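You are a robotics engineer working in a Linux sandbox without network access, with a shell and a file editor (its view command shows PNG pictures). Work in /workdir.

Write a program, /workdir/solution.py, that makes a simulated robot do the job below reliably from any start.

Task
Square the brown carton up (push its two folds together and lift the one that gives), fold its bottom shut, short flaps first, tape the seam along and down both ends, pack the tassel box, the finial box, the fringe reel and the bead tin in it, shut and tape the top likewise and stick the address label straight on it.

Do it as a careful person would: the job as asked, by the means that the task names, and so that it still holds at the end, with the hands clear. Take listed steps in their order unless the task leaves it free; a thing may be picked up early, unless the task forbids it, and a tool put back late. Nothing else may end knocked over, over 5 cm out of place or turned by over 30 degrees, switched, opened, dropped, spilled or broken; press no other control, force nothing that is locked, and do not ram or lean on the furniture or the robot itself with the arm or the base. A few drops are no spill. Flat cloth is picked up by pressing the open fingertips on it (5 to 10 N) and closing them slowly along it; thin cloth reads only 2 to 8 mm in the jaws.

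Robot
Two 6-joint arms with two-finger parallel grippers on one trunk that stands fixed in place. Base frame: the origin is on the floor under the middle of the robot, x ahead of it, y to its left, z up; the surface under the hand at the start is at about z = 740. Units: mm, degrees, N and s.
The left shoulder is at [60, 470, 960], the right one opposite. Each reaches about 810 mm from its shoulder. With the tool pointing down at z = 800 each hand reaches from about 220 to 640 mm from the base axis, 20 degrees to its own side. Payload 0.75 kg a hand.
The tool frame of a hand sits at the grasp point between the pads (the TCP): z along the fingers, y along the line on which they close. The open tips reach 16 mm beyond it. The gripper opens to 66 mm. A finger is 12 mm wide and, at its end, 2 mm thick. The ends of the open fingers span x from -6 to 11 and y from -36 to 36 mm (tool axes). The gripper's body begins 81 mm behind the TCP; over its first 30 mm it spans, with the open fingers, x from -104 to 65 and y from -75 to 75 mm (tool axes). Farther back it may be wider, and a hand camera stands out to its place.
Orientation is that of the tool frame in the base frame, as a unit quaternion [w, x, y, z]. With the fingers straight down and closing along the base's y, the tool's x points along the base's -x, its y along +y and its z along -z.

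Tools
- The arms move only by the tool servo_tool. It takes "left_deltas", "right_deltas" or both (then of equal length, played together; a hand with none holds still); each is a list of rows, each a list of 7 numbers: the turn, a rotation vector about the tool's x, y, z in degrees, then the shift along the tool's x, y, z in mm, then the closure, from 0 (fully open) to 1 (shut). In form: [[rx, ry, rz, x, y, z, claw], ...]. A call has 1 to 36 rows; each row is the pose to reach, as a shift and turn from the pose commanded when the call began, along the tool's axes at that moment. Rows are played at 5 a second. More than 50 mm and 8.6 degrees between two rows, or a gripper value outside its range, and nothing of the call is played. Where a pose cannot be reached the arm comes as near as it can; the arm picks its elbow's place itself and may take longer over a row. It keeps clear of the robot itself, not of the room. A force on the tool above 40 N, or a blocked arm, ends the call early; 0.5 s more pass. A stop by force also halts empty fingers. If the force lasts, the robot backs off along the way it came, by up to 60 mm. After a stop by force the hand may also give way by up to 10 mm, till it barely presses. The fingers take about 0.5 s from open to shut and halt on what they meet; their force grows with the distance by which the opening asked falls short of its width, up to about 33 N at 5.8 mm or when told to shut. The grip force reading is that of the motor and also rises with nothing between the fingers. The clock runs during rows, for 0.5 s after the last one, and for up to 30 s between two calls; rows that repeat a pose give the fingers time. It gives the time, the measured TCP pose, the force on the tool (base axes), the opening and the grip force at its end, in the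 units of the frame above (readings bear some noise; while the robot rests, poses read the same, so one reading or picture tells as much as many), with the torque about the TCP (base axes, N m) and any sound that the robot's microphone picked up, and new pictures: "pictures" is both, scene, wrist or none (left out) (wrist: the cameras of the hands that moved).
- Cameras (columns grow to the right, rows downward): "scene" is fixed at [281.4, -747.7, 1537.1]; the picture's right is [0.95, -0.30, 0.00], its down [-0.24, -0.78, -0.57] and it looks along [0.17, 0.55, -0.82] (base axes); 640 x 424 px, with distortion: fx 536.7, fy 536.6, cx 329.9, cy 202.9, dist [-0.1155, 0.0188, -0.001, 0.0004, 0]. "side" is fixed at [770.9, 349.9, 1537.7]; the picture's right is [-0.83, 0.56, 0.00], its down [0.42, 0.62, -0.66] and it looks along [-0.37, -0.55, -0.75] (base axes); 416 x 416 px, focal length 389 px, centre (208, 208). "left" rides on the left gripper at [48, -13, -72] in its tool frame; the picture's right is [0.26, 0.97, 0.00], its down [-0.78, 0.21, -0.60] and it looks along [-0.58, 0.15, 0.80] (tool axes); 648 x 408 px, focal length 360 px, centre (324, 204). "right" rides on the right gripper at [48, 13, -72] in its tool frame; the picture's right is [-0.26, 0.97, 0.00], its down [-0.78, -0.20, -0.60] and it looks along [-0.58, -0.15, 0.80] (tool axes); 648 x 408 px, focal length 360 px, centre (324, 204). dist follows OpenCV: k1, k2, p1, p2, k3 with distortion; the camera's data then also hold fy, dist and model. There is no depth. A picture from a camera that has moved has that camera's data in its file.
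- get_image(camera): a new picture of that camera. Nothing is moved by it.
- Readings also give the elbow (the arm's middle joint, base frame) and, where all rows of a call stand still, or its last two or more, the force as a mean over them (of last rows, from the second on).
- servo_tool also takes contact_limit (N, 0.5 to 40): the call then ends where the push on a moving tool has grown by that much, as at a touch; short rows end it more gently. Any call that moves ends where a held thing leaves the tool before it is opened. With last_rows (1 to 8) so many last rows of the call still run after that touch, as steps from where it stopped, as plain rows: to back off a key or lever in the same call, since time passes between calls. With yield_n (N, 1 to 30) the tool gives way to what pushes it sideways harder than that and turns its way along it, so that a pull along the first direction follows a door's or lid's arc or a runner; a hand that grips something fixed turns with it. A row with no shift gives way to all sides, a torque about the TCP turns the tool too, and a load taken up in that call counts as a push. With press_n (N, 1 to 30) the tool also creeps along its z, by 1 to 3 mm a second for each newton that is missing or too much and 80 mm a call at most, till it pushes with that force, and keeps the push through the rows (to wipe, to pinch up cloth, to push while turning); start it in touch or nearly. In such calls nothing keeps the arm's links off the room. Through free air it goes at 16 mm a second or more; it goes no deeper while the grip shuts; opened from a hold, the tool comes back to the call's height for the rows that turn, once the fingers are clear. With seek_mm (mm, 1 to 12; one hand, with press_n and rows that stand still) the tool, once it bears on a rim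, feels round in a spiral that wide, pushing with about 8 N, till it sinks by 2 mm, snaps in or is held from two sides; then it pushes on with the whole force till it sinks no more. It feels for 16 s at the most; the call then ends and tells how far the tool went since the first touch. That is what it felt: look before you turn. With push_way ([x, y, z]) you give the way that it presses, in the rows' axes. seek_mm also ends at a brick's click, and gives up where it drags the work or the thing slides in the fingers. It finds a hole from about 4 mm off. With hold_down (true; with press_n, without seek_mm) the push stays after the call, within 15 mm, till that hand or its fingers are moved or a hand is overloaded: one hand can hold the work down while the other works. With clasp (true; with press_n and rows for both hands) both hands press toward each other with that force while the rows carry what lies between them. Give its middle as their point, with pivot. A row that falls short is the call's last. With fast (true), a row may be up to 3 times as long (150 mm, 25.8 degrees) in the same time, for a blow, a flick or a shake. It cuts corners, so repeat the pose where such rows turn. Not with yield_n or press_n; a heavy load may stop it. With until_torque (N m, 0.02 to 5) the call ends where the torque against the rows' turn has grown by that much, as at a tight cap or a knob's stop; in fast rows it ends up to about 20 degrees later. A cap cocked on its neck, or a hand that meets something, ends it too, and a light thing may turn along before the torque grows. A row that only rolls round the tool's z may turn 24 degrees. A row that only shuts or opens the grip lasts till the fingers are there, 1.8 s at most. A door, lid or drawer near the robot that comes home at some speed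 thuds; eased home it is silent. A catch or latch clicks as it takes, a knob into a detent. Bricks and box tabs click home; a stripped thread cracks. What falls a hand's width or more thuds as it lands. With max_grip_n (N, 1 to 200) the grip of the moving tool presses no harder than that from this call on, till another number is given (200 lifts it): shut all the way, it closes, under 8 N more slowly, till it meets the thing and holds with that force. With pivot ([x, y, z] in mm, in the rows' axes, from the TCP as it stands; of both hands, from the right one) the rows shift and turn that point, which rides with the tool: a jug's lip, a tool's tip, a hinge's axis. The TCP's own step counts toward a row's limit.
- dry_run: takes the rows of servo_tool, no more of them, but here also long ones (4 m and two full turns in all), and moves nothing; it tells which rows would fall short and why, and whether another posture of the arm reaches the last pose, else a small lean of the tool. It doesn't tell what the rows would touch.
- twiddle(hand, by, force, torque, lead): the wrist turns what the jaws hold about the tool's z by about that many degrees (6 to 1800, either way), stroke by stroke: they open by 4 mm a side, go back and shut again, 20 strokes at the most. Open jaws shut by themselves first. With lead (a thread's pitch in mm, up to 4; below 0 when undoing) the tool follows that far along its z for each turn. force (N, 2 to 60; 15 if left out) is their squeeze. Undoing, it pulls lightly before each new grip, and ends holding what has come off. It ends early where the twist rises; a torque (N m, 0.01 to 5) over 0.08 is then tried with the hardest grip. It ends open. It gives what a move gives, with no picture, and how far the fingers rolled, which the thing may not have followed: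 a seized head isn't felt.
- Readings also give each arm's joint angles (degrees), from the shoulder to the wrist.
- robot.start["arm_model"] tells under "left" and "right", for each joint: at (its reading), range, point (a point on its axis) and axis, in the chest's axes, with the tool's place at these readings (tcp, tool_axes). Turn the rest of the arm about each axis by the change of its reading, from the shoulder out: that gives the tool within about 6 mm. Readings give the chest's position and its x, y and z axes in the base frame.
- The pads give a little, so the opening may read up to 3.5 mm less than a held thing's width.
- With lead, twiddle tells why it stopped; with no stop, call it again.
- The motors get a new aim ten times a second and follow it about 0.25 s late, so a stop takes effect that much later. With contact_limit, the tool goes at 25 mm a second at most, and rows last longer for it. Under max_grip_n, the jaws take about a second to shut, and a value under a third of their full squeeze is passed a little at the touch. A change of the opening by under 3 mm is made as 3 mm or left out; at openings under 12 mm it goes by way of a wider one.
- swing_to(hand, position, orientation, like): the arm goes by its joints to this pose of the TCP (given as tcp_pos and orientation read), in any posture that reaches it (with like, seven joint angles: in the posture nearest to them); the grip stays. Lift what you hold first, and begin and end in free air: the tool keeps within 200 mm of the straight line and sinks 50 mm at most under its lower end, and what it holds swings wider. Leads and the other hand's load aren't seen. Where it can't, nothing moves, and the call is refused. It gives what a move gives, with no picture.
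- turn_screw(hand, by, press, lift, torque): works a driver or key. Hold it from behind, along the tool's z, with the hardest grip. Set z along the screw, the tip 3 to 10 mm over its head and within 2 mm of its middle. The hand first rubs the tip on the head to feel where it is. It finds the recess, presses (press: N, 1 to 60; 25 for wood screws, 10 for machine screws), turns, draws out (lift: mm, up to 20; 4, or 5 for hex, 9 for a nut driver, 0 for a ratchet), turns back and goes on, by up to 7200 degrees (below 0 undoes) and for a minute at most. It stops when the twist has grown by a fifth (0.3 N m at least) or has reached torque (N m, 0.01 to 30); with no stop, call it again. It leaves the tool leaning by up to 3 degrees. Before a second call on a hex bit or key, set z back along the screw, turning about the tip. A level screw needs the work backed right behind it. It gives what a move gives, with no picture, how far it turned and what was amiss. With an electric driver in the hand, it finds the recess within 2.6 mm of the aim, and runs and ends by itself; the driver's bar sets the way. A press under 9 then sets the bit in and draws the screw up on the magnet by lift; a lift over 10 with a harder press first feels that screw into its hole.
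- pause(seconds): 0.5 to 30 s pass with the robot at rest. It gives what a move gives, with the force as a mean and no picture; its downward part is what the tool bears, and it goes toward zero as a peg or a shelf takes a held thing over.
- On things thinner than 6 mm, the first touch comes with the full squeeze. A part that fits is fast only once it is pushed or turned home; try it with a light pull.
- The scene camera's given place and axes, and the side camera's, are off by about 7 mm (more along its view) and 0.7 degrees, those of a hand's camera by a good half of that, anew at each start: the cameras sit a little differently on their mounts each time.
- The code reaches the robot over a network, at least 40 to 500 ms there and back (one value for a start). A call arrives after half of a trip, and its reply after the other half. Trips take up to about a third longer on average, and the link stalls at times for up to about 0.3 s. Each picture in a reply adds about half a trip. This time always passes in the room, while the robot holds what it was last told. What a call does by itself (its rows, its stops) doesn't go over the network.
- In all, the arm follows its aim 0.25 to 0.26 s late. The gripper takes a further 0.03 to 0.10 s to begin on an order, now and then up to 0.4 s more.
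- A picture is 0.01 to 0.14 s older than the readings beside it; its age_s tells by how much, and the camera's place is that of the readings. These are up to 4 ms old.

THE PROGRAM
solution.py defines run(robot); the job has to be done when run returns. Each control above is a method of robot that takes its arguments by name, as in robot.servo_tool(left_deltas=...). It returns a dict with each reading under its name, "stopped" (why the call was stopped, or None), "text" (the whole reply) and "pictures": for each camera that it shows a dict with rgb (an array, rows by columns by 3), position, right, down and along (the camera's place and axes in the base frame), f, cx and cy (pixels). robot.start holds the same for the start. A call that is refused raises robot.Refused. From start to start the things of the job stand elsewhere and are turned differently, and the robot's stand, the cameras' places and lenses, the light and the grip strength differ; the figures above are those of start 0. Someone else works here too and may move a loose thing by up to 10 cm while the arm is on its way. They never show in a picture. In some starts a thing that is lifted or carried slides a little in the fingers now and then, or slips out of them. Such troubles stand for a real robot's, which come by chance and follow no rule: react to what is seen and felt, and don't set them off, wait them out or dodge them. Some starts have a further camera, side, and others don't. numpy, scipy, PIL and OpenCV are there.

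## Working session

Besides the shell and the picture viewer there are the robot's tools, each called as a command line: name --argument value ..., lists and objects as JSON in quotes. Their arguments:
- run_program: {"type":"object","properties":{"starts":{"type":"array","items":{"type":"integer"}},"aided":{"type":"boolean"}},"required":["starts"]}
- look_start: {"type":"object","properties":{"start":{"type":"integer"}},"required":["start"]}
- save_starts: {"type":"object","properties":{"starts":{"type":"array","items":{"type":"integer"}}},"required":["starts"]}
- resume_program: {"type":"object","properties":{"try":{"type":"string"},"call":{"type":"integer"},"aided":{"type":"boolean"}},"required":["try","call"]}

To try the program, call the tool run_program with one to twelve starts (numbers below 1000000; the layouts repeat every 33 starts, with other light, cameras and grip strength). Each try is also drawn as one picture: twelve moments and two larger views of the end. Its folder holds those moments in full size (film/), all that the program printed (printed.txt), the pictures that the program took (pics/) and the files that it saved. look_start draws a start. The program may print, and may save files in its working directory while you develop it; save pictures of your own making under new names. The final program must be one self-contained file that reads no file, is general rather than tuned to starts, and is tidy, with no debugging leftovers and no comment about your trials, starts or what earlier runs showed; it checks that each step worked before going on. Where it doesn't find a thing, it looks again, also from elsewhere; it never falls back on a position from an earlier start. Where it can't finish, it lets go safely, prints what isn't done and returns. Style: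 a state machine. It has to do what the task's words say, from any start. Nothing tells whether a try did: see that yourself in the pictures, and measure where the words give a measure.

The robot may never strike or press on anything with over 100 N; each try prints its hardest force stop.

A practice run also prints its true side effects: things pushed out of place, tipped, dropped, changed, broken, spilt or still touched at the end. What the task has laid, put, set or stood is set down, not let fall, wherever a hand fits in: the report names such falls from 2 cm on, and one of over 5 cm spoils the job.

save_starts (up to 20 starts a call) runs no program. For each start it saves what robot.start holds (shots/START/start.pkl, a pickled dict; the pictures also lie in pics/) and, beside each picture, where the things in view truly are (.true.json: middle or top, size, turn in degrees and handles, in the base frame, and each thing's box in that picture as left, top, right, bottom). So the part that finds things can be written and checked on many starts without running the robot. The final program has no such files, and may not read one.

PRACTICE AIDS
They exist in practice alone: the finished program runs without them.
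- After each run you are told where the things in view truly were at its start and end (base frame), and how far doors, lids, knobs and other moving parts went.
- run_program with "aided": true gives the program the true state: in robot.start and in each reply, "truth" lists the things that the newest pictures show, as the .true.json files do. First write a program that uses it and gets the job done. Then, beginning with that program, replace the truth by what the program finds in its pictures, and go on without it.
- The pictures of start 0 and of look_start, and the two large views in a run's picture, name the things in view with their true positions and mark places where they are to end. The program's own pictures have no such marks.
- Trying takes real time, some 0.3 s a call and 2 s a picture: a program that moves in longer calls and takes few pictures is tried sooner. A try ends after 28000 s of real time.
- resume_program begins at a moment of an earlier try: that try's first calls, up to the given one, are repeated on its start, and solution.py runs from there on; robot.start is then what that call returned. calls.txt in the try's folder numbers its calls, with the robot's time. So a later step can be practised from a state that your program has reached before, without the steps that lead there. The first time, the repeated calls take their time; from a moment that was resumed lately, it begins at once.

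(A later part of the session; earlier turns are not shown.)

```bash
cd /workdir; cat src/10_geometry.py src/20_arms.py
```

```text
import re

import cv2
import numpy as np
from scipy.ndimage import map_coordinates
from scipy.optimize import least_squares
from scipy.spatial.transform import Rotation

# ---------------------------------------------------------------- geometry

TABLE = 740.0
HANDS = ("left", "right")
UP = np.array([0.0, 0.0, 1.0])


def vec(*values):
    return np.array(values, float)


def unit(v):
    return np.asarray(v, float) / np.linalg.norm(v)


def wrap(angle, period=360.0):
    return (angle + period / 2) % period - period / 2


def cos_sin(angle):
    return np.cos(np.radians(angle)), np.sin(np.radians(angle))


def heading(angle):
    return vec(*cos_sin(angle), 0)


def azimuth(v):
    return np.degrees(np.arctan2(v[1], v[0]))


def rot_x(angle):
    c, s = cos_sin(angle)
    return np.array([[1, 0, 0], [0, c, -s], [0, s, c]])


def rot_y(angle):
    c, s = cos_sin(angle)
    return np.array([[c, 0, s], [0, 1, 0], [-s, 0, c]])


def rot_z(angle):
    c, s = cos_sin(angle)
    return np.array([[c, -s, 0], [s, c, 0], [0, 0, 1]])


def turn(rotvec):
    return cv2.Rodrigues(np.radians(np.asarray(rotvec, float)))[0]


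def rotvec_of(matrix):
    return np.degrees(Rotation.from_matrix(matrix).as_rotvec())


def from_quaternion(q):
    return Rotation.from_quat([q[1], q[2], q[3], q[0]]).as_matrix()


def to_quaternion(matrix):
    x, y, z, w = Rotation.from_matrix(matrix).as_quat()
    return [float(w), float(x), float(y), float(z)]


def axes_zy(z, y):
    """Axes with the given z, and y as near to the given one as it can be."""
    z = unit(z)
    y = unit(np.asarray(y, float) - z * np.dot(y, z))
    return np.column_stack([np.cross(y, z), y, z])


def aim(towards, lean, roll=0.0):
    """Tool axes: fingers down, leaning towards an azimuth, then rolled."""
    return rot_z(towards) @ rot_y(180 - lean) @ rot_z(roll)


class Pose:
    """A place and axes; poses chain with @ and map points by being called."""

    def __init__(self, p, R=None):
        self.p = np.array(p, float)
        self.R = np.eye(3) if R is None else R

    def __matmul__(self, other):
        return Pose(self.p + self.R @ other.p, self.R @ other.R)

    def __call__(self, points):
        return np.asarray(points, float) @ self.R.T + self.p

    def inverse(self):
        return Pose(-self.R.T @ self.p, self.R.T)

    def shifted(self, by):
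        return Pose(self.p + by, self.R)

    def blend(self, other, t):
        return Pose(self.p + t * (other.p - self.p), self.R @ turn(t * rotvec_of(self.R.T @ other.R)))

    def apart(self, other):
        return np.linalg.norm(other.p - self.p), np.linalg.norm(rotvec_of(self.R.T @ other.R))

    @property
    def yaw(self):
        return azimuth(self.R[:, 0])


class Trouble(Exception):
    """A step did not work."""
# ---------------------------------------------------------------- arms

UPPER_ARM = vec(60, 0, 300)
FOREARM = 300.0
HAND_LENGTH = 199.7
TIP = 16.0
OPENING = 66.0
JOINT_LOW = vec(-175, -104, 11.3, -175, -105, -175)
JOINT_HIGH = vec(175, 70, 178, 175, 126, 175)
STRAIGHT = 10.0  # degrees of wrist bend, under which its two rolls cannot be told apart
GIVE = vec(0.3, 0.162, 0.165, 0.9, 0.62, 2.6)  # degrees that a joint yields to one N m
DRAG = vec(0.22, 0.55, 0.40, 0.11, 0.07, 0.27)  # degrees that it trails by its friction


class Way:
    """A waypoint of one hand; what is left out stays, except the push, which ends."""

    def __init__(self, pose=None, gap=None, push=(0, 0, 0)):
        self.pose, self.gap, self.push = pose, gap, vec(*push)


def tip_at(point, axes):
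    """The TCP pose that has the fingertips at a point."""
    return Pose(vec(*point) - TIP * axes[:, 2], axes)


class Arm:
    """One arm: its kinematics, the errors of its readings and what it was last told."""

    def __init__(self, name):
        self.name = name
        self.side = 1 if name == "right" else -1
        self.shoulder = vec(60, -470 * self.side, 960)
        self.errors = np.zeros(15)  # joint zeros, base shift, camera shift, camera turn
        self.read = self.sent = self.goal = None
        self.gap = self.gap_goal = OPENING
        self.force = np.zeros(3)
        self.push = np.zeros(3)
        self.trail = np.zeros(6)
        self.load = (0.0, np.zeros(3))  # weight in N and its place in the tool's axes
        self.point = vec(0, 0, TIP)  # where the hand, or what it holds, pushes

    def chain(self, q):
        """Joint axes, points on them and the TCP pose of the ideal arm."""
        s = self.side
        base = rot_z(s * q[0])
        elbow = self.shoulder + base @ rot_y(q[1]) @ UPPER_ARM
        fore = base @ rot_y(q[1] + q[2])
        wrist = elbow + FOREARM * fore[:, 2]
        rolled = fore @ rot_z(s * q[3])
        tool = rolled @ rot_y(q[4]) @ rot_z(s * q[5])
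        axes = np.array([s * UP, base[:, 1], base[:, 1], s * fore[:, 2], rolled[:, 1], s * tool[:, 2]])
        points = np.array([self.shoulder, self.shoulder, elbow, wrist, wrist, wrist])
        return axes, points, Pose(wrist + HAND_LENGTH * tool[:, 2], tool)

    def forward(self, q):
        return self.chain(q)[2]

    def inverse(self, pose, near=None):
        """Joint angles of the ideal arm; beyond its reach, those of the stretched arm."""
        s = self.side
        w = pose.p - HAND_LENGTH * pose.R[:, 2] - self.shoulder
        upper = np.linalg.norm(UPPER_ARM)
        kink = np.degrees(np.arctan2(UPPER_ARM[0], UPPER_ARM[2]))
        c = (w @ w - upper ** 2 - FOREARM ** 2) / (2 * upper * FOREARM)
        bend = np.arccos(np.clip(c, -1, 1))
        lift = np.arctan2(np.hypot(w[0], w[1]), w[2])
        lift -= np.arctan2(FOREARM * np.sin(bend), upper + FOREARM * np.cos(bend))
        yaw, q2, q3 = azimuth(w), np.degrees(lift) - kink, np.degrees(bend) + kink
        m = (rot_z(yaw) @ rot_y(q2 + q3)).T @ pose.R
        q4, q6 = azimuth(m[:, 2]), azimuth((-m[2, 0], m[2, 1]))
        q5 = np.degrees(np.arccos(np.clip(m[2, 2], -1, 1)))
        both = [vec(s * yaw, q2, q3, s * q4, q5, s * q6),
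                vec(s * yaw, q2, q3, s * wrap(q4 + 180), -q5, s * wrap(q6 + 180))]
        if near is None:
            return min(both, key=lambda q: abs(q[3]))
        for q in both:
            q[[3, 5]] = near[[3, 5]] + wrap(q[[3, 5]] - near[[3, 5]])
        return min(both, key=lambda q: np.abs(q - near).sum())

    def true_pose(self, q, errors=None):
        errors = self.errors if errors is None else errors
        return self.forward(q + errors[:6]).shifted(errors[6:9])

    def joints_for(self, pose, near=None):
        """The joint readings at which the tool truly has this pose."""
        zeros = self.errors[:6]
        return self.inverse(pose.shifted(-self.errors[6:9]), None if near is None else near + zeros) - zeros

    def room(self, q):
        """Degrees left to the nearest joint limit; not over 0 if the arm is stretched out."""
        return min((q + self.errors[:6] - JOINT_LOW).min(), (q - JOINT_LOW).min(), (JOINT_HIGH - q).min())

    def postures(self, poses):
        """For each way of holding the wrist, the joint angles along a path of poses."""
        plain = self.joints_for(poses[0])
        flipped = plain * vec(1, 1, 1, 1, -1, 1) + vec(0, 0, 0, 180, 0, 180)
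        flipped[[3, 5]] = wrap(flipped[[3, 5]])
        tracks = []
        for q in (plain, flipped):
            track = []
            for pose in poses:
                q = self.joints_for(pose, q)
                track.append(q)
            tracks.append(np.array(track))
        return tracks

    def track_room(self, track):
        """Degrees left to the limits along a track; a wrist that rolls fast counts as a limit."""
        jerk = np.abs(np.diff(track[:, 3], prepend=track[0, 3])).max()
        return min(min(self.room(q) for q in track), 100 - jerk)

    def best_track(self, poses):
        """The roomier posture; of two with room enough, the nearer."""
        return max(self.postures(poses), key=lambda t: min(self.track_room(t), 20) - np.abs(t[0] - self.goal).max() / 100)

    @property
    def pose(self):
        return self.true_pose(self.read)

    @property
    def aimed(self):
        return self.true_pose(self.goal)

    def command_for(self, q, trail, push):
        """The pose to ask for, so that the soft joints come to q and press with the push."""
        axes, points, tool = self.chain(q)
        shoulder, elbow, wrist = points[1:4]
        loads = [(1, -7.85 * UP, shoulder + 0.65 * (elbow - shoulder)),
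                 (2, -3.14 * UP, elbow + 0.35 * (wrist - elbow)),
                 (3, -3.92 * UP, elbow + 0.85 * (wrist - elbow)),
                 (4, -1.08 * UP, wrist + 45 * tool.R[:, 2]),
                 (5, -5.40 * UP, wrist + tool.R @ vec(-12, 0, 105)),
                 (5, -self.load[0] * UP, tool(self.load[1])),
                 (5, -push, tool(self.point))]
        torque = np.zeros(6)
        for last, force, place in loads:
            torque[:last + 1] += np.sum(np.cross(place - points, force) * axes, axis=1)[:last + 1] / 1000
        return self.forward(q - GIVE * torque + DRAG * trail)


class Robot:
    """Moves the hands along true poses in the base frame."""

    def __init__(self, link):
        self.link = link
        self.arms = {name: Arm(name) for name in HANDS}
        self.left, self.right = self.arms["left"], self.arms["right"]
        self.heard = []
        self.note(link.start)
        for arm in self.arms.values():
            arm.goal = arm.read

    def note(self, reply):
        for name, arm in self.arms.items():
            if name + "_tcp_pos" in reply:
                pose = Pose(reply[name + "_tcp_pos"], from_quaternion(reply[name + "_orientation"]))
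                joints = np.delete(vec(*reply[name + "_joint angles"]), 2)
                arm.read, arm.read_pose = joints, pose
                arm.gap, arm.force = reply[name + "_finger_gap"], vec(*reply[name + "_ft_force"])
        self.heard += re.findall(r"\w+", " ".join(re.findall(r"heard: (.*)", reply["text"])))
        return reply

    def swing(self, arm, q):
        """Goes by the joints through free air; also settles what the commanded pose is."""
        pose = arm.command_for(q, np.zeros(6), np.zeros(3))
        try:
            reply = self.link.swing_to(hand=arm.name, position=pose.p.tolist(), orientation=to_quaternion(pose.R),
                                       like=np.insert(q, 2, 0).tolist())
        except self.link.Refused as why:
            raise Trouble(f"the {arm.name} arm cannot swing: {why}")
        self.note(reply)
        arm.sent, arm.goal, arm.trail, arm.push = pose, q, np.zeros(6), np.zeros(3)
        if reply["stopped"]:
            arm.sent, arm.goal = arm.read_pose, arm.read
            raise Trouble(reply["stopped"])

    def plan(self, legs, speed, spin):
        """Rows of (joints, gap, push) for each hand that the legs name."""
        arms = [arm for arm in self.arms.values() if any(arm.name in leg for leg in legs)]
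        now = {arm.name: (arm.goal, arm.gap_goal, arm.push) for arm in arms}
        rows = []
        for leg in legs:
            count, ends = leg.get("rows", 1), {}
            for arm in arms:
                q, gap, push = now[arm.name]
                way = leg.get(arm.name, Way(push=push))
                start = arm.true_pose(q)
                target = start if way.pose is None else way.pose
                by_joints = not isinstance(target, Pose)
                if by_joints:
                    track = [arm.true_pose(q + t * (target - q)) for t in np.linspace(0, 1, 9)]
                    shift, angle = 8 * np.max([a.apart(b) for a, b in zip(track, track[1:])], axis=0)
                else:
                    shift, angle = start.apart(target)
                count = max(count, 5 * shift / leg.get("speed", speed), 5 * angle / leg.get("spin", spin))
                ends[arm.name] = (start, target, by_joints, gap if way.gap is None else way.gap, way.push)
            count = int(np.ceil(count - 1e-6))
            begin = dict(now)
            for t in np.arange(1, count + 1) / count:
                for arm in arms:
                    start, target, by_joints, gap, push = ends[arm.name]
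                    q0, gap0, push0 = begin[arm.name]
                    q = q0 + t * (target - q0) if by_joints else arm.joints_for(start.blend(target, t), now[arm.name][0])
                    if (q < JOINT_LOW - 4).any() or (q > JOINT_HIGH + 2).any():
                        raise Trouble(f"the {arm.name} arm cannot reach {np.round(arm.true_pose(q).p)}")
                    now[arm.name] = (q, gap0 + t * (gap - gap0), push0 + t * (push - push0))
                rows.append(dict(now))
        return arms, rows

    def commands(self, arms, rows):
        """The poses and gaps to ask for, in steps that one row of the servo can take."""
        steps, before = [], {arm.name: (arm.sent, arm.gap_goal) for arm in arms}
        for row in rows:
            after = {}
            for arm in arms:
                q, gap, push = row[arm.name]
                arm.trail = np.clip(arm.trail + (q - arm.goal) / (0.5 * DRAG), -1, 1)
                arm.goal, arm.gap_goal, arm.push = q, gap, push
                after[arm.name] = (arm.command_for(q, arm.trail, push), gap)
            shift, angle = np.max([before[name][0].apart(after[name][0]) for name in after], axis=0)
            count = int(max(shift / 48, angle / 8.3)) + 1
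            steps += [{name: (before[name][0].blend(pose, (i + 1) / count), gap) for name, (pose, gap) in after.items()}
                      for i in range(count)]
            before = after
        return steps

    def move(self, *legs, speed=200.0, spin=37.0, may_stop=False, **options):
        """Plays legs of the form {hand: Way}; a Way holds a pose or joint angles."""
        arms, rows = self.plan(legs, speed, spin)
        steps = self.commands(arms, rows)
        for first in range(0, len(steps), 36):
            deltas = {}
            for arm in arms:
                origin = arm.sent.inverse()
                deltas[arm.name + "_deltas"] = lines = []
                for arm.sent, gap in (step[arm.name] for step in steps[first:first + 36]):
                    delta = origin @ arm.sent
                    lines.append([*rotvec_of(delta.R).tolist(), *delta.p.tolist(),
                                  float(np.clip(1 - gap / OPENING, 0, 1))])
            reply = self.note(self.link.servo_tool(**deltas, **options))
            if reply["stopped"]:
                for arm in arms:
                    arm.sent, arm.goal, arm.push = arm.read_pose, arm.read, np.zeros(3)
                    arm.gap_goal = OPENING * (1 - deltas[arm.name + "_deltas"][-1][-1])
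                if not may_stop:
                    raise Trouble(reply["stopped"])
                break
        return reply

    def travel(self, **paths):
        """Takes each hand through free air to the start of its path, in a posture that suits the whole path."""
        ways = {name: [way if isinstance(way, Way) else Way(way) for way in path] for name, path in paths.items()}
        self.reach({name: Way(self.arms[name].best_track([way.pose for way in path])[0], path[0].gap)
                    for name, path in ways.items()})

    def reach(self, leg):
        """Goes to joint angles; the servo cannot pass a straight wrist, so that bit is swung."""
        before, beyond = {}, {}
        for name, way in leg.items():
            start, end = self.arms[name].goal, way.pose
            if start[4] * end[4] < 0 or min(abs(start[4]), abs(end[4])) < STRAIGHT - 1:
                span = end[4] - start[4] or 1e-3
                first, last = np.clip(sorted((bend - start[4]) / span for bend in (-STRAIGHT, STRAIGHT)), 0, 1)
                beyond[name] = start + last * (end - start)
                before[name] = Way(start + first * (end - start), way.gap)
        if beyond:
            self.move({**leg, **before})
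            for name, q in beyond.items():
                self.swing(self.arms[name], q)
        self.move({name: leg[name] for name in beyond or leg})

    def go(self, arm, *ways, **options):
        return self.move(*({arm.name: way if isinstance(way, Way) else Way(way)} for way in ways), **options)

    def set_gap(self, arm, gap, rows=3, **options):
        return self.move({arm.name: Way(gap=gap, push=arm.push)}, {"rows": rows}, **options)
```

```bash
cd /workdir; cat src/40_carton.py src/50_tape.py; cat dev/dev.py; cat dev/e3.py; cat mk.sh
```

```text
# ---------------------------------------------------------------- handling the carton
# The carton's frame: origin amid the walls, x to the left wall, y to the back wall, z to the top.
# The seam's frame: origin amid the upper opening at the long flaps' hinges, x along the seam, z up.

LENGTH, WIDTH, CARD, FLAP = 240.0, 170.0, 3.5, 85.0  # inside measures; the card's thickness
LONG_HINGE, SHORT_HINGE = 51.0, 47.0  # from the walls' middle
CLASP = 14.0  # N


def seam_of(carton):
    return Pose(carton.p + LONG_HINGE * UP, rot_z(carton.yaw))


def raised(way, by):
    return Way(way.pose.shifted(by * UP), gap=way.gap)


def clasp_way(carton, side, pitch, roll, out=0.0, push=0.0, offset=(0, 0), gap=OPENING):
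    """Fingertips on an end wall (side 1 is the left one), pitched towards the carton's top."""
    c, s = cos_sin(pitch)
    axes = axes_zy((-side * c, 0, s), (0, 1, 0)) @ rot_z(roll)
    point = (side * (LENGTH / 2 + CARD + 6 * abs(s) + out), *offset)
    return Way(carton @ tip_at(point, axes), gap=gap, push=-side * push * carton.R[:, 0])


def flap_way(seam, inward, angle, radius, axes, off, gap, push=0.0, along=0.0):
    """Fingertips on the outside of the flap that folds towards the azimuth `inward` of the seam's frame."""
    n = heading(inward)
    hinge = -n * LENGTH / 2 + (SHORT_HINGE - LONG_HINGE) * UP if inward % 180 == 0 else -n * WIDTH / 2
    c, s = cos_sin(angle)
    outward = s * UP - c * n
    point = hinge + radius * (s * n + c * UP) + (CARD + off) * outward + vec(along, 0, 0)
    return Way(seam @ tip_at(point, axes), gap=gap, push=-push * seam.R @ outward)


def play(robot, legs, **options):
    """Travels to the first leg and plays the others."""
    robot.travel(**{name: [leg[name] for leg in legs if name in leg] for name in HANDS if name in legs[0]})
    return robot.move(*legs[1:], **options)


def fold_short_flaps(robot, seam):
    """Bends both short flaps right down inside, so that they spring back to about level."""
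    def both(angle, off=None, push=1.0):
        lean = np.interp(angle, (60, 90, 168), (35, 30, 1))
        off = np.interp(angle, (60, 168), (3, 6)) if off is None else off
        push *= np.interp(angle, (0, 25, 110, 168), (0, 3, 4, 7))
        return {"left": flap_way(seam, 180, angle, 50, aim(180, lean), off, 20, push),
                "right": flap_way(seam, 0, angle, 50, aim(0, lean, 180), off, 20, push)}

    above = {name: raised(way, 75) for name, way in both(0, 35).items()}
    down = [both(angle) for angle in (*range(0, 166, 15), 168)]
    robot.travel(**{name: [above[name], *(leg[name] for leg in down)] for name in HANDS})
    robot.move(both(0, 20))
    robot.move(*down, speed=50, spin=20)
    robot.move(*(both(angle, push=0) for angle in range(150, 44, -15)),
               {name: raised(way, 70) for name, way in both(45).items()}, speed=90)


def long_way(seam, name, angle, radius=66, push=0.0, off=4.0):
    """The left hand folds the long flap on the far side, the right hand the near one."""
    inward, towards = (90, 155) if name == "left" else (-90, -25)
    return flap_way(seam, inward, angle, radius, aim(towards, 55), off, 0, push)


def hold_way(seam, height, gap, push=0.0):
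    """The left fingertips astride the seam, on both long flaps."""
    return Way(seam @ tip_at((50, 0, height + 7), aim(180, 40)), gap=gap, push=-push * UP)


def fold_long_flaps(robot, seam, say=lambda t: None):
    """Starts each long flap while the other hand backs the carton up, low on its flap; then folds both flat."""
    def both(left, right):
        return {"left": long_way(seam, "left", *left), "right": long_way(seam, "right", *right)}

    above = {name: raised(long_way(seam, name, 0, off=25), 60) for name in HANDS}
    first = [both((0, 36, 0), (0, 66, 0)), both((4, 36, 5), (10, 66, 5)), both((8, 36, 9), (20, 66, 9)),
             both((8, 36, 8), (35, 66, 9)), both((6, 36, 6), (50, 66, 9)), both((4, 36, 3), (60, 66, 9))]
    second = [both((0, 66, 0), (45, 36, 5)), both((10, 66, 5), (45, 36, 8)), both((20, 66, 9), (45, 36, 12)),
              both((35, 66, 9), (45, 36, 11)), both((50, 66, 9), (50, 45, 10))]
    flat = [both((angle, 66, 9), (angle, 66, 9)) for angle in (62, 76, 90)]
    robot.travel(left=[above["left"], *(leg["left"] for leg in first + flat), hold_way(seam, 0, 34)],
                 right=[above["right"], *(leg["right"] for leg in first + flat)])
    robot.move(both((0, 36, 0, 15), (0, 66, 0, 15)))
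    robot.move(*first, speed=45); say('first')
    robot.move(*second, speed=45); say('second')
    robot.move(*flat, speed=45); say('flat')
    robot.go(robot.left, *(long_way(seam, "left", angle, push=push) for angle, push in ((70, 5), (45, 0), (30, 0))),
             hold_way(seam, 70, OPENING), speed=90)
    robot.go(robot.left, hold_way(seam, 45, OPENING), hold_way(seam, 20, 50, 5), hold_way(seam, 0, 34, 10), speed=50)
    right = long_way(seam, "right", 90)
    robot.move({"left": hold_way(seam, 0, 34, 22), "right": right, "rows": 4},
               {"right": Way(right.pose.shifted(seam.R @ vec(-70, 30, 100)))})
# ---------------------------------------------------------------- the tape gun
# The gun's frame, as it lies on its side: x to the nose, z up.

ROLLER = vec(141.5, -50.5, 0)
ROLLER_RADIUS = 12.0
GUN_GRIP = tip_at((-42, -17, -11), aim(0, 36, 180))
GUN_WEIGHT = 4.5


def take_gun(robot, gun):
    arm, grip = robot.right, gun @ GUN_GRIP
    robot.travel(right=[Way(grip.shifted(150 * UP), gap=OPENING), grip])
    robot.go(arm, grip)
    robot.set_gap(arm, 0, rows=5)
    arm.load, arm.point = (GUN_WEIGHT, GUN_GRIP.inverse()((10, 0, 0))), GUN_GRIP.inverse()(ROLLER)
    robot.go(arm, grip.shifted(330 * UP))


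def roller_way(seam, x, z, tilt, normal=0.0, press=0.0, pull=0.0):
    """The roller's axis at x, z from the middle of the shut face, the handle `tilt` over the way it goes."""
    c, s = cos_sin(tilt)
    axes = np.array([[-c, -s, 0], [0, 0, 1], [-s, c, 0]])
    gun = Pose(vec(x, 0, z + CARD / 2) - axes @ ROLLER, axes)
    c, s = cos_sin(normal)
    return Way(seam @ gun @ GUN_GRIP, push=seam.R @ (press * vec(c, 0, -s) + pull * vec(s, 0, c)))
# ---------------------------------------------------------------- dev helpers
import pickle, os, json
np.set_printoptions(precision=1,suppress=True,linewidth=200)
class Spy:
    "counts calls, keeps truth"
    def __init__(s,r): s.r=r; s.start=r.start; s.Refused=r.Refused; s.n=0; s.truth={}; s.fresh=set(); s.see(r.start); s.log=[]
    def see(s,r):
        if r.get('pictures'): s.fresh|={t['name'] for t in r.get('truth',[])}
        for t in r.get('truth',[]): s.truth[t['name']]=t
    def __getattr__(s,k):
        def f(**kw):
            s.n+=1; r=getattr(s.r,k)(**kw); s.see(r); s.last=r
            ex=[l for l in r['text'].split('\n') if not l.startswith(('time','left_','right_','chest','right joints','left joints','stops so far','taken'))]
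            if ex: print('   !',s.n,k,[e[:170] for e in ex])
            return r
        return f
class Dev:
    def __init__(s,robot,state=None,cal=None):
        s.spy=Spy(robot); s.mem={}
        if state:
            import glob
            st=pickle.load(open(glob.glob(f'/workdir/runs/{state[0]:03d}_*/st{state[1]}.pkl')[0],'rb')); s.spy.n=state[1]; s.spy.truth={**st['truth'],**s.spy.truth}; s.mem=st['mem']
            s.r=Robot.__new__(Robot); s.r.link=s.spy; s.r.heard=[]; s.r.arms={h:Arm(h) for h in HANDS}; s.r.left,s.r.right=s.r.arms['left'],s.r.arms['right']
            for h in HANDS: s.r.arms[h].__dict__.update(unpack(st['arms'][h]))
            s.mem=unpack(s.mem)
        else:
            s.r=Robot(s.spy)
            if cal is not None:
                C=json.load(open('/workdir/dev/cal.json'))[str(cal)]
                for h in HANDS: s.r.arms[h].errors=vec(*C[h])
            for a in s.r.arms.values(): s.r.swing(a,a.read)
    @property
    def T(s): return s.spy.truth
    def save(s,tag=''):
        pickle.dump({'arms':{h:pack(a.__dict__) for h,a in s.r.arms.items()},'truth':s.spy.truth,'mem':pack(s.mem)},open(f'st{s.spy.n}.pkl','wb')); print('== checkpoint',s.spy.n,tag)
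    def show(s,hs=HANDS,tag=''):
        for h in hs:
            a=s.r.arms[h]; print(f'[{s.spy.n}] {tag} {h[0]} tip',a.pose((0,0,TIP)),'err',a.pose.p-a.aimed.p,rotvec_of(a.pose.R@a.aimed.R.T),'F',a.force,'gap',a.gap,'j',a.read.round().astype(int))
    def pic(s,*cams,tag=None):
        out=[]
        for c in cams:
            p=s.spy.get_image(camera=c)['pictures'][c]; out.append(p)
            cv2.imwrite(f'd{s.spy.n:04d}_{c}_{tag or ""}.jpg',p['rgb'][:,:,::-1],[1,95])
        if tag is not None: s.carton(tag)
        return out
    def carton(s,tag=''):
        T=s.T; fr=s.spy.fresh; c=T.get('brown carton',{}); i=T.get('brown carton inside',{})
        o=' '.join(''.join(w[0] for w in n[13:].replace(' flap','').split())+f"={t['now']:.0f}" for n,t in sorted(T.items()) if 'now' in t and n in fr and n.startswith('brown'))
        print(f'[{s.spy.n}] {tag} F',*((c.get('centre'),c.get('yaw'),c.get('tilt')) if 'brown carton' in fr else '?'),'in',i.get('top'),i.get('yaw'),o); s.spy.fresh=set()
def pack(x):
    if isinstance(x,dict): return {k:pack(v) for k,v in x.items()}
    if isinstance(x,(list,tuple)): return type(x)(pack(v) for v in x)
    if type(x).__module__==Pose.__module__ and hasattr(x,'__dict__') and not callable(getattr(x,'__func__',None)): return {'__cls':type(x).__name__,'d':pack(x.__dict__)}
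    return x
def unpack(x):
    if isinstance(x,dict):
        if '__cls' in x:
            o=globals()[x['__cls']].__new__(globals()[x['__cls']]); o.__dict__.update(unpack(x['d'])); return o
        return {k:unpack(v) for k,v in x.items()}
    if isinstance(x,(list,tuple)): return type(x)(unpack(v) for v in x)
    return x
def setK(d,K,**fl): d.mem.update(K=K,th=90,held=0,fl=fl)
def up_(C,az,z=876): return Pose((*C,z),rot_z(az)@rot_x(180))
def trueK(d,K):
    if hasattr(d,'dry'): return K
    i=d.T['brown carton inside']; return up_(i['top'][:2],i['yaw']+180)
def run(robot):
    d=Dev(robot,state=(38,164)); r=d.r; L,R=r.left,r.right
    K2=up_((389,-111),129)
    S=d.mem['S']=seam_of(K2); setK(d,K2,lb=88,rb=88); d.mem['held']=1
    fold_long_flaps(r,S,lambda t:(d.pic('side',tag=t),frc(d))); d.pic('side',tag='held'); d.save(); K2=trueK(d,K2); S=d.mem['S']=seam_of(K2); setK(d,K2,lb=90,rb=90,fb=90,bb=90)
    take_gun(r,Pose((459,-533,769),rot_z(5))); d.mem['grip']=GUN_GRIP; d.show(['right'])
    if hasattr(d,'dry'): R.carry={k:GUN_GRIP.inverse()(v) for k,v in gun_points().items()}
    w=lambda *a:roller_way(S,*a)
    path=[w(-175,60,95),w(-160,-55,95),w(-136,0,95),w(0,12,70),w(110,12,45),w(136,-70,38)]
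    r.travel(right=path); r.go(R,path[1]); gun_report(d,'ready',('side','right')); d.save()
#!/bin/bash
# mk.sh file... : solution.py = core sources + dev helpers + the experiment file(s)
cd /workdir; for f in src/[1-8]*.py dev/dev.py "$@"; do cat $f; echo; echo; done > solution.py; python3 -m py_compile solution.py
```

```bash
cd /workdir; cat dev/g.py; cat dry.py; cat dev/col.py; cat /tmp/h.py; cat runs/039_start18/printed.txt | cut -c1-400; cat runs/039_start18/calls.txt | tail -22 | cut -c1-200
```

```text
def gun(d):
    g=d.T['red tape gun']; return {k:g[k] for k in ('centre','yaw','tilt','handles')}
def gun_at(p,az,phi):
    u=heading(az); c,s=cos_sin(phi); R=np.column_stack([-(c*u+s*UP),-s*u+c*UP,np.cross(UP,u)]); return Pose(vec(*p)-R@ROLLER,R)
def frame(d):
    i=d.T['brown carton inside']; C=Pose(vec(*i['top'])*vec(1,1,0),rot_z(i['yaw']+90)); return Pose(C((45,0,0)),C.R)
def lying(C,theta):
    c,s=cos_sin(theta); return C@Pose((0,-85*c,TABLE+2+83*s),np.array([[0,0,1],[1,0,0],[0,1,0.]]))
def cl(K,s,beta=0,out=0,push=0,dy=0,dz=0,flip=1,gap=66):
    c,sn=cos_sin(beta); ax=axes_zy((-s*c,0,sn),(0,flip,0))
    return Way(K@tip_at((s*(123.5+6*abs(sn)+out),dy,dz),ax),gap=gap,push=-s*push*K.R[:,0])
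def two(K,**k): return {'left':cl(K,1,**k),'right':cl(K,-1,**k)}
def fold_tip(S,az,a,r=55,lean=35,roll=0,off=0,side=0,gap=None,push=0):
    "S: frame at the middle of the opening (z=long hinge level), x along seam; az: inward direction of the flap in S"
    n=heading(az); short=az%180==0; h=-n*(120 if short else 85)+(-4*UP if short else 0); c,s=cos_sin(a); o=-c*n+s*UP
    return Way(S@tip_at(h+r*(s*n+c*UP)+(3.5+off)*o+side*np.cross(UP,n),aim(az,lean,roll)),gap=gap,push=-push*S.R@o)
def long_tip(S,sg,a,x,axes,r=55,off=0,shift=0,gap=None,push=0):
    "long flap on the side sg*y of S; axes in S; shift: TCP ahead of the touching tip"
    n=vec(0,-sg,0); c,s=cos_sin(a); o=-c*n+s*UP
    return Way(S@tip_at(vec(x,0,0)-85*n+r*(s*n+c*UP)+(3.5+off)*o+shift*n,axes),gap=gap,push=-push*S.R@o)
def up(w,z): return Way(w.pose.shifted(z*UP),gap=w.gap)
def felt(a):
    "force that the tip exerts, from the joints' deflection"
    ax,pts,tool=a.chain(a.goal); J=np.cross(ax,tool((0,0,TIP))-pts)/1000; w=1/DRAG
    return a.push+np.linalg.lstsq((J*GIVE[:,None])*w[:,None],(a.goal-a.read)*w,rcond=None)[0]
def frc(d,tag=''): print(f'[{d.spy.n}] {tag}',*[f'{h[0]} err {a.pose((0,0,TIP))-a.aimed((0,0,TIP))} felt {felt(a)}' for h,a in d.r.arms.items()])
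def gun_true(d):
    g=d.T['red tape gun']; return vec(*g['centre']),vec(*g['handles'][0])
def gun_report(d,tag,cams=('scene',)):
    if hasattr(d,"dry"): return
    R=d.r.right; d.pic(*cams,tag=tag); G=R.pose@d.mem['grip'].inverse(); A=R.aimed@d.mem['grip'].inverse(); S=d.mem['S']; c,h=gun_true(d)
    print('     roller',S.inverse()(G(ROLLER)),'aim',S.inverse()(A(ROLLER)),'slip',G.inverse()(c),G.inverse()(h)-vec(-94,-17,0),'F',R.force,'gap',R.gap,[ (n,t.get('centre'),t.get('size')) for n,t in d.T.items() if 'tape' in n and 'gun' not in n])
def gun_report(d,tag,cams=('side',)):
    if hasattr(d,"dry"): return
    R=d.r.right; d.pic(*cams,tag=None); G=R.pose@d.mem['grip'].inverse(); A=R.aimed@d.mem['grip'].inverse(); S=d.mem['S']; c,h=gun_true(d)
    v=G.inverse()(h)-G.inverse()(c); a=azimuth(-v)-azimuth((94,17)); b=np.degrees(np.arcsin(v[2]/95.5)); T=G@Pose(G.inverse()(c),rot_z(a)@rot_y(b)); T_=d.T; i=T_['brown carton inside']
    print(f'[{d.spy.n}]',tag,'roller true',S.inverse()(T(ROLLER)),'hand',S.inverse()(G(ROLLER)),'aim',S.inverse()(A(ROLLER)),'pry %.0f %.0f'%(a,b),'F',S.R.T@R.force,'gap',R.gap,'in',i['top'],i['yaw'],[round(T_['brown carton '+n+' flap']['now']) for n in ('front bottom','back bottom')],[n for n in T_ if 'tape' in n and 'gun' not in n])
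# dry.py files... : runs the experiment offline with the clearance model
import sys,glob,os
src=''.join(open(f).read()+'\n' for f in sorted(glob.glob('/workdir/src/[1-8]*.py'))+['/workdir/dev/dev.py','/workdir/dev/col.py']+[a for a in sys.argv[1:] if a.endswith('.py')])
open('/tmp/dry_src.py','w').write(src); exec(compile(src,'/tmp/dry_src.py','exec'))
_init=Dev.__init__
def init(s,*a,**k):
    global D
    _init(s,*a,**k); offline(s); D=s
Dev.__init__=init
try: run(FakeLink())
except Trouble as e: print('TROUBLE',e)
idx=[int(a) for a in sys.argv[1:] if not a.endswith('.py')]
if idx: draw([D.frames[i] for i in idx])
# ---------------------------------------------------------------- offline clearance model
def _box(lo,hi,step=10):
    ax=[np.linspace(a,b,max(2,int(np.ceil((b-a)/step))+1)) for a,b in zip(lo,hi)]
    g=np.stack(np.meshgrid(*ax,indexing='ij'),-1); m=np.zeros(g.shape[:3],bool); m[[0,-1]]=1; m[:,[0,-1]]=1; m[:,:,[0,-1]]=1
    return g[m]
_BODY={'rail':_box((-22,-75,-111),(22,75,-81)),'d405':_box((-104,-24,-135),(-25,24,-81)),'cam':_box((22,-35,-105),(65,35,-62)),'motor':_box((-25,-30,-200),(30,30,-111))}
def hand_points(gap):
    P=dict(_BODY); f=[]
    for z in np.linspace(16,-81,14):
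        t=(16-z)/97
        for s in (1,-1):
            for x in np.linspace(-6-14*t,6+14*t,3):
                for y in (gap/2,gap/2+2+20*t): f.append((x,s*y,z))
    f=np.array(f); P['tip']=f[f[:,2]>10]; P['finger']=f[f[:,2]<=10]
    return P
def arm_points(arm,q):
    ax,pts,tool=arm.chain(q+arm.errors[:6]); out=[]
    for a,b in ((pts[1],pts[2]),(pts[2],pts[3])):
        d=unit(b-a); R=axes_zy(d,ax[1])
        for t in np.linspace(0,1,16):
            for an in range(0,360,45): out.append(a+t*(b-a)+30*R@heading(an)+arm.errors[6:9])
    return np.array(out)
def carton_plates(K,theta=90,fl=None):
    "K: origin walls' centre, ex->left wall, ey->back, ez->top; fl: flap angles inward"
    fl=fl or {}; c,s=cos_sin(theta); w=vec(-c,s,0)*173.5; e=vec(243.5,0,0); out={}
    for n,mid,along,L in (('f',-w/2,vec(1,0,0),240),('r',-e/2,-unit(w),170),('b',w/2,vec(-1,0,0),240),('l',e/2,unit(w),170)):
        inn=np.cross(UP,along); R=np.column_stack([along,inn,UP])
        out[n+'w']=(K@Pose(mid,R),vec(L/2,1.75,50.5))
        for t,sg in (('t',1),('b',-1)):
            a=fl.get(n+t,0); Rf=R@rot_x(-sg*a)
            out[n+t]=(K@Pose(mid+sg*(51 if L>200 else 47)*UP+sg*42.5*Rf[:,2],Rf),vec(L/2-3,1.75,42.5))
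    return out
def box_dist(P,pose,half):
    d=np.abs(pose.inverse()(P))-half
    return np.linalg.norm(np.maximum(d,0),axis=1)+np.minimum(d.max(1),0)
class FakeLink:
    class Refused(Exception): pass
    start={}
    def __getattr__(s,k): return lambda **kw:{'stopped':None,'text':'','pictures':{kw.get('camera'):{'rgb':np.zeros((4,4,3),np.uint8)}}}
def offline(d,limit=12):
    "turns a Dev into a dry one; d.obst() gives {name:(pose,half)}"
    r=d.r; d.dry=True; d.frames=[]; d.extra={}
    def obst():
        o={'table':(Pose((500,0,640)),vec(2000,2000,100)),'platform':(Pose((0,0,783)),vec(215,700,50))}; o.update(d.extra)
        if d.mem.get('K') is not None and not d.mem.get('held'): o.update(carton_plates(d.mem['K'],d.mem.get('th',90),d.mem.get('fl')))
        return o
    def move(*legs,speed=200.,spin=37.,may_stop=False,**kw):
        arms,rows=r.plan(legs,speed,spin); worst={}; O=obst(); room={}; assert spin<=39 and speed<=220
        for i,row in enumerate(rows):
            for a in arms: a.goal,a.gap_goal,a.push=row[a.name]; a.read=a.goal; a.gap=a.gap_goal; room[a.name[0]]=min(room.get(a.name[0],99),round(a.room(a.goal))); room[a.name[0]+'5']=min(room.get(a.name[0]+'5',99),round(abs(a.goal[4])))
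            cl={}
            for a in r.arms.values():
                T=a.aimed; cl[a.name]={k:T(v) for k,v in hand_points(a.gap_goal).items()}; cl[a.name]['arm']=arm_points(a,a.goal)
                for k,v in getattr(a,'carry',{}).items(): cl[a.name][k]=T(v)
                for k,P in cl[a.name].items():
                    for n,(p,h) in O.items():
                        if a in arms:
                            x=box_dist(P,p,h).min(); key=f'{a.name[0]}.{k}/{n}'
                            if x<(limit if k not in('tip','finger') else 2) and x<worst.get(key,(99,))[0]: worst[key]=(round(x),i)
            from scipy.spatial import cKDTree
            for k,P in cl['left'].items():
                tr=cKDTree(P)
                for k2,Q in cl['right'].items():
                    x=tr.query(Q,distance_upper_bound=30)[0].min()
                    if x<worst.get(f'l.{k}/r.{k2}',(20,))[0]: worst[f'l.{k}/r.{k2}']=(round(x),i)
        d.spy.n+=(len(rows)+35)//36
        print(f'~{d.spy.n} rows {len(rows)} room {room}',' '.join(f'{k}:{v[0]}@{v[1]}' for k,v in sorted(worst.items(),key=lambda kv:kv[1])[:9]))
        d.frames.append(({a.name:(a,a.goal,a.gap_goal) for a in r.arms.values()},O))
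        return {'stopped':None}
    def swing(a,q): move({a.name:Way(q)})
    r.move=move; r.swing=swing
    d.pic=lambda *a,**k:None; d.save=lambda *a,**k:None; d.show=lambda hs=HANDS,tag='':print('   j',*[r.arms[h].goal.round().astype(int) for h in hs])
def draw(frames,out='/workdir/v/a.png',centre=(400,-50,900),scale=0.62):
    views=[np.array([[0,-1,0],[-1,0,0.]]),np.array([[0,-1,0],[0,0,-1.]]),np.array([[1,0,0],[0,0,-1.]])]; cols=[]
    for arms,O in frames:
        col=[]
        for V in views:
            im=np.full((330,400,3),255,np.uint8); pr=lambda P:((np.asarray(P)-centre)@V.T*scale+(200,165)).round().astype(int)
            for n,(p,h) in O.items():
                C=pr(p(np.array([[i,j,k] for i in(-1,1) for j in(-1,1) for k in(-1,1)])*h))
                for i in range(8):
                    for b in(1,2,4):
                        if not i&b: cv2.line(im,tuple(map(int,C[i])),tuple(map(int,C[i|b])),(30,110,170) if len(n)==2 else (150,150,150),1)
            for h,(a,q,gap) in arms.items():
                T=a.true_pose(q); c=(200,0,0) if h=='left' else (0,0,200)
                for P in [T(v) for v in [*hand_points(gap).values(),*getattr(a,'carry',{}).values()]]+[arm_points(a,q)]:
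                    for u,v in pr(P):
                        if 0<=u<400 and 0<=v<330: im[v,u]=c
            cv2.rectangle(im,(0,0),(399,329),(0,0,0)); col.append(im)
        cols.append(np.hstack(col))
    cv2.imwrite(out,np.vstack(cols))
def gun_points():
    a=np.radians(np.arange(0,360,15)); ring=lambda x,y,r,zs:np.array([(x+r*np.cos(t),y+r*np.sin(t),z) for t in a for z in zs])
    return {'roll':ring(32,7.5,55,(-29,0,25)),'roller':ring(141.5,-50.5,12,(-25,0,25)),'handle':_box((-153,-30,-15),(-30,-4,15)),'plate':_box((0,-55,-29),(135,-22,-26))}
import glob
src=''.join(open(f).read()+'\n' for f in sorted(glob.glob('/workdir/src/[1-8]*.py'))+['/workdir/dev/dev.py','/workdir/dev/col.py','/workdir/dev/g.py'])
exec(compile(src,'/tmp/h_src.py','exec'))
L,R=Arm('left'),Arm('right')
[170] first F [335.0, -168.0, 876.0] -50.0 90 in [401.0, -112.0, 921.0] -50.0 bb=12 bt=4 bw=90 fb=61 ft=-1 lb=88 lt=-0 lw=90 rb=88 rt=0 rw=90
[170]  l err [ 0.7 -1.7 12.5] felt [  3.3  -8.6 -15.2] r err [ 1.8 -0.3 -2.7] felt [ 0.  -0.8 -4.7]
[172] second F [333.0, -170.0, 876.0] -49.0 90 in [398.0, -113.0, 921.0] -49.0 bb=34 bt=1 bw=92 fb=49 ft=2 lb=89 lw=88 rb=88 rw=88
[172]  l err [24.1 16.5  0.7] felt [  3.  -34.7 -28.2] r err [-0.7 -1.2 -4. ] felt [ 4.5  3.4 -4.8]
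[174] flat F [331.0, -171.0, 876.0] -49.0 90 in [397.0, -114.0, 921.0] -49.0 bb=90 bt=0 bw=92 fb=90 ft=3 lb=90 lw=88 rb=90 rw=88
[174]  l err [-0.6 -1.8  3.3] felt [ 1.3 -1.5 -9.4] r err [1.4 0.1 2.5] felt [-1.6 -1.1 -8.5]
[178] held F [334.0, -169.0, 876.0] -49.0 90 in [399.0, -112.0, 921.0] -49.0 bb=90 bw=92 fb=90 ft=1 lb=90 lt=-0 lw=88 rb=90 rw=88
== checkpoint 178 
[184]  r tip [ 418.2 -554.5 1084.8] err [-0.4 -0.9 -3.2] [ 0.2  0.2 -0.1] F [  1.8   0.3 -10.7] gap 21.8 j [ -23  -22  112 -162  -60  -32]
Traceback (most recent call last):
  File "solution.py", line 285, in swing
    reply = self.link.swing_to(hand=arm.name, position=pose.p.tolist(), orientation=to_quaternion(pose.R),
  File "solution.py", line 530, in f
    s.n+=1; r=getattr(s.r,k)(**kw); s.see(r); s.last=r
              ~~~~~~~~~~~~~~^^^^^^
Refused: it found no way there; nothing moved

During handling of the above exception, another exception occurred:

Traceback (most recent call last):
  File "solution.py", line 635, in run
    r.travel(right=path); r.go(R,path[1]); gun_report(d,'ready',('side','right')); d.save()
    ~~~~~~~~^^^^^^^^^^^^
  File "solution.py", line 371, in travel
    self.reach({name: Way(self.arms[name].best_track([way.pose for way in path])[0], path[0].gap)
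    ~~~~~~~~~~^^^^^^^^^^^^^^^^^^^^^^^^^^^^^^^^^^^^^^^^^^^^^^^^^^^^^^^^^^^^^^^^^^^^^^^^^^^^^^^^^^^
  File "solution.py", line 387, in reach
    self.swing(self.arms[name], q)
    ~~~~~~~~~~^^^^^^^^^^^^^^^^^^^^
  File "solution.py", line 288, in swing
    raise Trouble(f"the {arm.name} arm cannot swing: {why}")
<run_path>.Trouble: the right arm cannot swing: it found no way there; nothing moved
164 341.2 s get_image
165 347.2 s servo_tool
166 348.5 s swing_to
167 350.6 s servo_tool
168 351.8 s servo_tool
169 354.9 s servo_tool
170 355.0 s get_image
171 358.3 s servo_tool
172 358.4 s get_image
173 360.5 s servo_tool
174 360.6 s get_image
175 363.3 s servo_tool
176 366.1 s servo_tool
177 368.4 s servo_tool
178 368.5 s get_image
179 373.2 s servo_tool
180 374.7 s swing_to
181 376.1 s servo_tool
182 377.6 s servo_tool
183 380.0 s servo_tool
184 382.4 s servo_tool
185 385.9 s servo_tool
```

```bash
cd /workdir; cat lib/cam.py lib/cal0.py; cat /tmp/c3.py; cat truth.py; cat sh.sh zoom.py
```

```text
import numpy as np, json, cv2
def load(f):
    c=json.load(open(f+'.json')); c={k:(np.array(v,float) if isinstance(v,list) else v) for k,v in c.items()}
    c['rgb']=cv2.imread(f+'.png')[:,:,::-1].copy(); return c
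def proj(c,P):
    d=np.asarray(P,float)-c['position']; z=d@c['along']; x=d@c['right']/z; y=d@c['down']/z
    if 'dist' in c:
        k1,k2,p1,p2,k3=c['dist']; r=x*x+y*y; g=1+r*(k1+r*(k2+r*k3))
        x,y=x*g+2*p1*x*y+p2*(r+2*x*x),y*g+p1*(r+2*y*y)+2*p2*x*y
    return np.stack([c['f']*x+c['cx'],c.get('fy',c['f'])*y+c['cy']],-1)
def ray(c,uv):
    uv=np.asarray(uv,float); x0=(uv[...,0]-c['cx'])/c['f']; y0=(uv[...,1]-c['cy'])/c.get('fy',c['f']); x,y=x0,y0
    if 'dist' in c:
        k1,k2,p1,p2,k3=c['dist']
        for i in range(12):
            r=x*x+y*y; g=1+r*(k1+r*(k2+r*k3))
            x,y=(x0-2*p1*x*y-p2*(r+2*x*x))/g,(y0-p1*(r+2*y*y)-2*p2*x*y)/g
    return x[...,None]*c['right']+y[...,None]*c['down']+c['along']
def hit(c,uv,z):
    d=ray(c,uv); return c['position']+d*((z-c['position'][2])/d[...,2])[...,None]
def rect(c,o,ex,ey,n,m,res):
    u,v=np.meshgrid(np.arange(n)*res,np.arange(m)*res)
    P=np.asarray(o)+u[...,None]*np.asarray(ex)+v[...,None]*np.asarray(ey); q=proj(c,P).astype(np.float32)
    return cv2.remap(c['rgb'],q[...,0]-.5,q[...,1]-.5,cv2.INTER_CUBIC)
import sys; sys.path.insert(0,'/workdir/lib')
from cam import *; from kin import *; import pickle
from scipy.optimize import least_squares
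from scipy.ndimage import map_coordinates
def zt(Y): return np.where(Y>-50,747.5+(120-Y)*5.5/170,753.5)
def model(g):
    a,b,yl,yr,s,ys=g
    L=[] # p0,p1,outward,kind
    for sx in (-1,1):
        L+=[((sx*a,yl-s-4),(sx*a,ys+8),(sx,0),0),((sx*b,ys-8),(sx*b,yr+s+4),(sx,0),0),
            ((sx*54,yl-s),(sx*(a-4),yl-s),(0,1),0),((sx*56,yr+s),(sx*(b-4),yr+s),(0,-1),0),((sx*56,ys),(sx*(a-4),ys),(0,1),1)]
    L+=[((-44,yl),(44,yl),(0,1),0),((-46,yr),(46,yr),(0,-1),0)]
    P=[];N=[];K=[]
    for k,(p0,p1,n,kind) in enumerate(L):
        m=[16,22,8,8,8,16,22,8,8,8,8,8][k]
        for t in np.linspace(0,1,m):
            p=V(*p0)*(1-t)+V(*p1)*t; P.append([*p,zt(p[1])]); N.append([*n,0]); K.append(kind)
    return np.array(P,float),np.array(N,float),np.array(K)
def search(c,P,N,K,S,mask):
    q=proj(c,P); t=proj(c,P+np.cross(N,[0,0,1]))-q; t/=np.linalg.norm(t,axis=1)[:,None]
    n=np.c_[t[:,1],-t[:,0]]; n*=np.sign(np.sum(n*(proj(c,P+N)-q),1))[:,None]
    s=np.arange(-S-2,S+2.1,.5); im=c['rgb'].astype(np.float32); f=cv2.GaussianBlur(im[...,0]*1.3-im[...,2],(0,0),.7)
    X=q[:,None]+s[None,:,None]*n[:,None]
    pr=sum(map_coordinates(f,[X[...,1]+k*t[:,1:]-.5,X[...,0]+k*t[:,:1]-.5],order=1,mode='nearest') for k in(-2,0,2))/3
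    bad=map_coordinates(mask.astype(float),[X[...,1],X[...,0]],order=0,cval=1).max(1)>0
    g=pr[:,:-2]-pr[:,2:]; out=np.zeros(len(P)); ok=~bad&((P-c['position'])@c['along']>50)
    for i in np.where(ok)[0]:
        if K[i]:
            k=np.argmin(pr[i,2:-2])+2; th=(pr[i,k]+np.percentile(pr[i],85))/2
            w=np.clip(th-pr[i],0,None)*(abs(s-s[k])<7); ok[i]=th-pr[i,k]>15; out[i]=(w@s)/max(w.sum(),1e-6)
        else:
            gi=g[i]; pk=np.where((gi[1:-1]>=gi[2:])&(gi[1:-1]>gi[:-2])&(gi[1:-1]>max(10,.45*gi.max())))[0]+1
            if not len(pk): ok[i]=False; continue
            k=pk[0]; out[i]=s[k+1]+.25*(gi[k-1]-gi[k+1])/(gi[k-1]-2*gi[k]+gi[k+1])
    return ok,q+out[:,None]*n,n
def camat(c,p,R,p2,R2):
    D=R2@R.T; d=dict(c); d['position']=p2+D@(c['position']-p)
    for k in('right','down','along'): d[k]=D@c[k]
    return d
exec(open('/tmp/c2.py').read().split('def tcam')[0])
def fk2(h,j,tl):
    s=SG[h]; A=rv([tl[0],tl[1],0])@rz(s*j[0]); U=A@rv([tl[2],0,0])@ry(j[1]); E=SH[h]+U@V(60,0,300); B=U@rv([tl[3],0,tl[4]])@ry(j[2]); W=E+B[:,2]*300
    R=B@rv([tl[5],0,0])@rz(s*j[3])@rv([tl[6],0,0])@ry(j[4])@rv([tl[7],0,0])@rz(s*j[5]); return W+R[:,2]*199.7,R
names=['off']*6+['cam']*6+['flex']*6+['back']*6+['gain']*6+['f']+['tilt']*8+['sin']*6+['cos']*6+['sin2']*6+['cos2']*6+['k1']+['base']*3
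names=np.array(names)
def tcam(h,d,x,tq):
    j,p,R,c=d[:4]; g=lambda n:x[names==n]; a=np.radians(j)
    dj=x[:6]+g('flex')*tq+g('back')*np.tanh(tq/.05)+g('gain')*j/100+g('sin')*np.sin(a)+g('cos')*np.cos(a)+g('sin2')*np.sin(2*a)+g('cos2')*np.cos(2*a)
    p0,R0=fk(h,j); p1,R1=fk2(h,j+dj,g('tilt')); pt=p+p1-p0+g('base')*3; Rt=R1@R0.T@R
    c=camat(c,p,R,pt,Rt); c=camat(c,c['position'],Rt,c['position']+Rt@x[6:9],Rt@rv(x[9:12])); c['f']=c['f']*(1+x[30]/100); c['dist']=[g('k1')[0]/20,0,0,0,0]; return c
for (run,h),D in data.items():
  TQ=[torques(h,d[0]) for d in D]
  ch=np.array([np.abs(l[3]['rgb'][...,0].astype(int)-l[3]['rgb'][...,2]) for l in D]); mask=cv2.dilate((np.percentile(ch,75,axis=0)<16).astype(np.uint8),np.ones((5,5)))
  P,N,K=model(G0); P=P+D[0][10]
  obs=[(d[4]&(abs(d[9][:3]).max()<30),d[5],d[6]) for d in D]
  X=np.zeros(len(names)); sig=np.ones(len(names)); sig[:6]=3; sig[6:9]=4; sig[9:12]=.5
  for k,extra in enumerate([[],[],['flex'],['back'],['gain'],['tilt'],['sin','cos'],['sin2','cos2'],['f','k1'],['base']]):
    use=np.isin(names,['off','cam']+extra); x=X.copy()
    def f(y):
        x[use]=y; e=np.concatenate([np.sum((proj(tcam(h,d,x,tq),P[o[0]])-o[1][o[0]])*o[2][o[0]],1) for d,tq,o in zip(D,TQ,obs)])
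        return np.r_[e/(1+e*e)**.25*.4,y/sig[use]]
    r=least_squares(f,x[use],x_scale=sig[use],max_nfev=12); x[use]=r.x
    if k<2: X=x.copy(); obs=[search(tcam(h,d,x,tq),P,N,K,7,mask) for d,tq in zip(D,TQ)]
    if k: print(run,h,extra,round(r.cost,1),*[x[names==n] for n in extra or ['off','cam']])
import json,glob,pickle,sys
def things(s):
    T={}
    for f in glob.glob(f'/workdir/shots/{s}/pics/*.true.json'):
        for t in json.load(open(f))['things']: T.setdefault(t['name'],t)
    return T
if __name__=='__main__':
    for s in range(33):
        T=things(s)
        if not T: continue
        st=pickle.load(open(f'shots/{s}/start.pkl','rb'))
        print(s,list(st['pictures']),st['chest position'],st['chest axes'][0],st['left_tcp_pos'],st['right_tcp_pos'])
        for n,t in T.items():
            if 'flap' in n or 'wall' in n: continue
            print('   ',n,t.get('centre',t.get('top')),t.get('size'),t.get('yaw'),t.get('tilt'),t.get('foot_top_z'),t.get('handles',''))
#!/bin/bash
# sh.sh run cols scale regex [a,b]: montage of a run's dev pictures (d*.jpg) -> v/a.png
cd /workdir; R=$(ls -d runs/$1* | tail -1); python3 mont.py v/a.png $2 $3 $(ls $R/d*.jpg | grep -E "$4" | sed -n "${5:-1,100}p")
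# zoom.py RUN regex x0 y0 x1 y1 scale cols : crops of a run's dev pictures -> v/a.png
import sys,glob,re,cv2,numpy as np
run,rx=sys.argv[1:3]; x0,y0,x1,y1=map(int,sys.argv[3:7]); sc=float(sys.argv[7]); cols=int(sys.argv[8])
fs=[f for f in sorted(glob.glob(f'/workdir/runs/{run}*/d*.jpg')) if re.search(rx,f.split('/')[-1])]; ims=[]
for f in fs:
    a=cv2.resize(cv2.imread(f)[y0:y1,x0:x1],None,fx=sc,fy=sc,interpolation=cv2.INTER_CUBIC); cv2.putText(a,f.split('/')[-1][2:-4],(2,12),0,.4,(0,255,255)); ims.append(a)
while len(ims)%cols: ims.append(ims[0]*0)
cv2.imwrite('/workdir/v/a.png',np.vstack([np.hstack(ims[i:i+cols]) for i in range(0,len(ims),cols)]))
```

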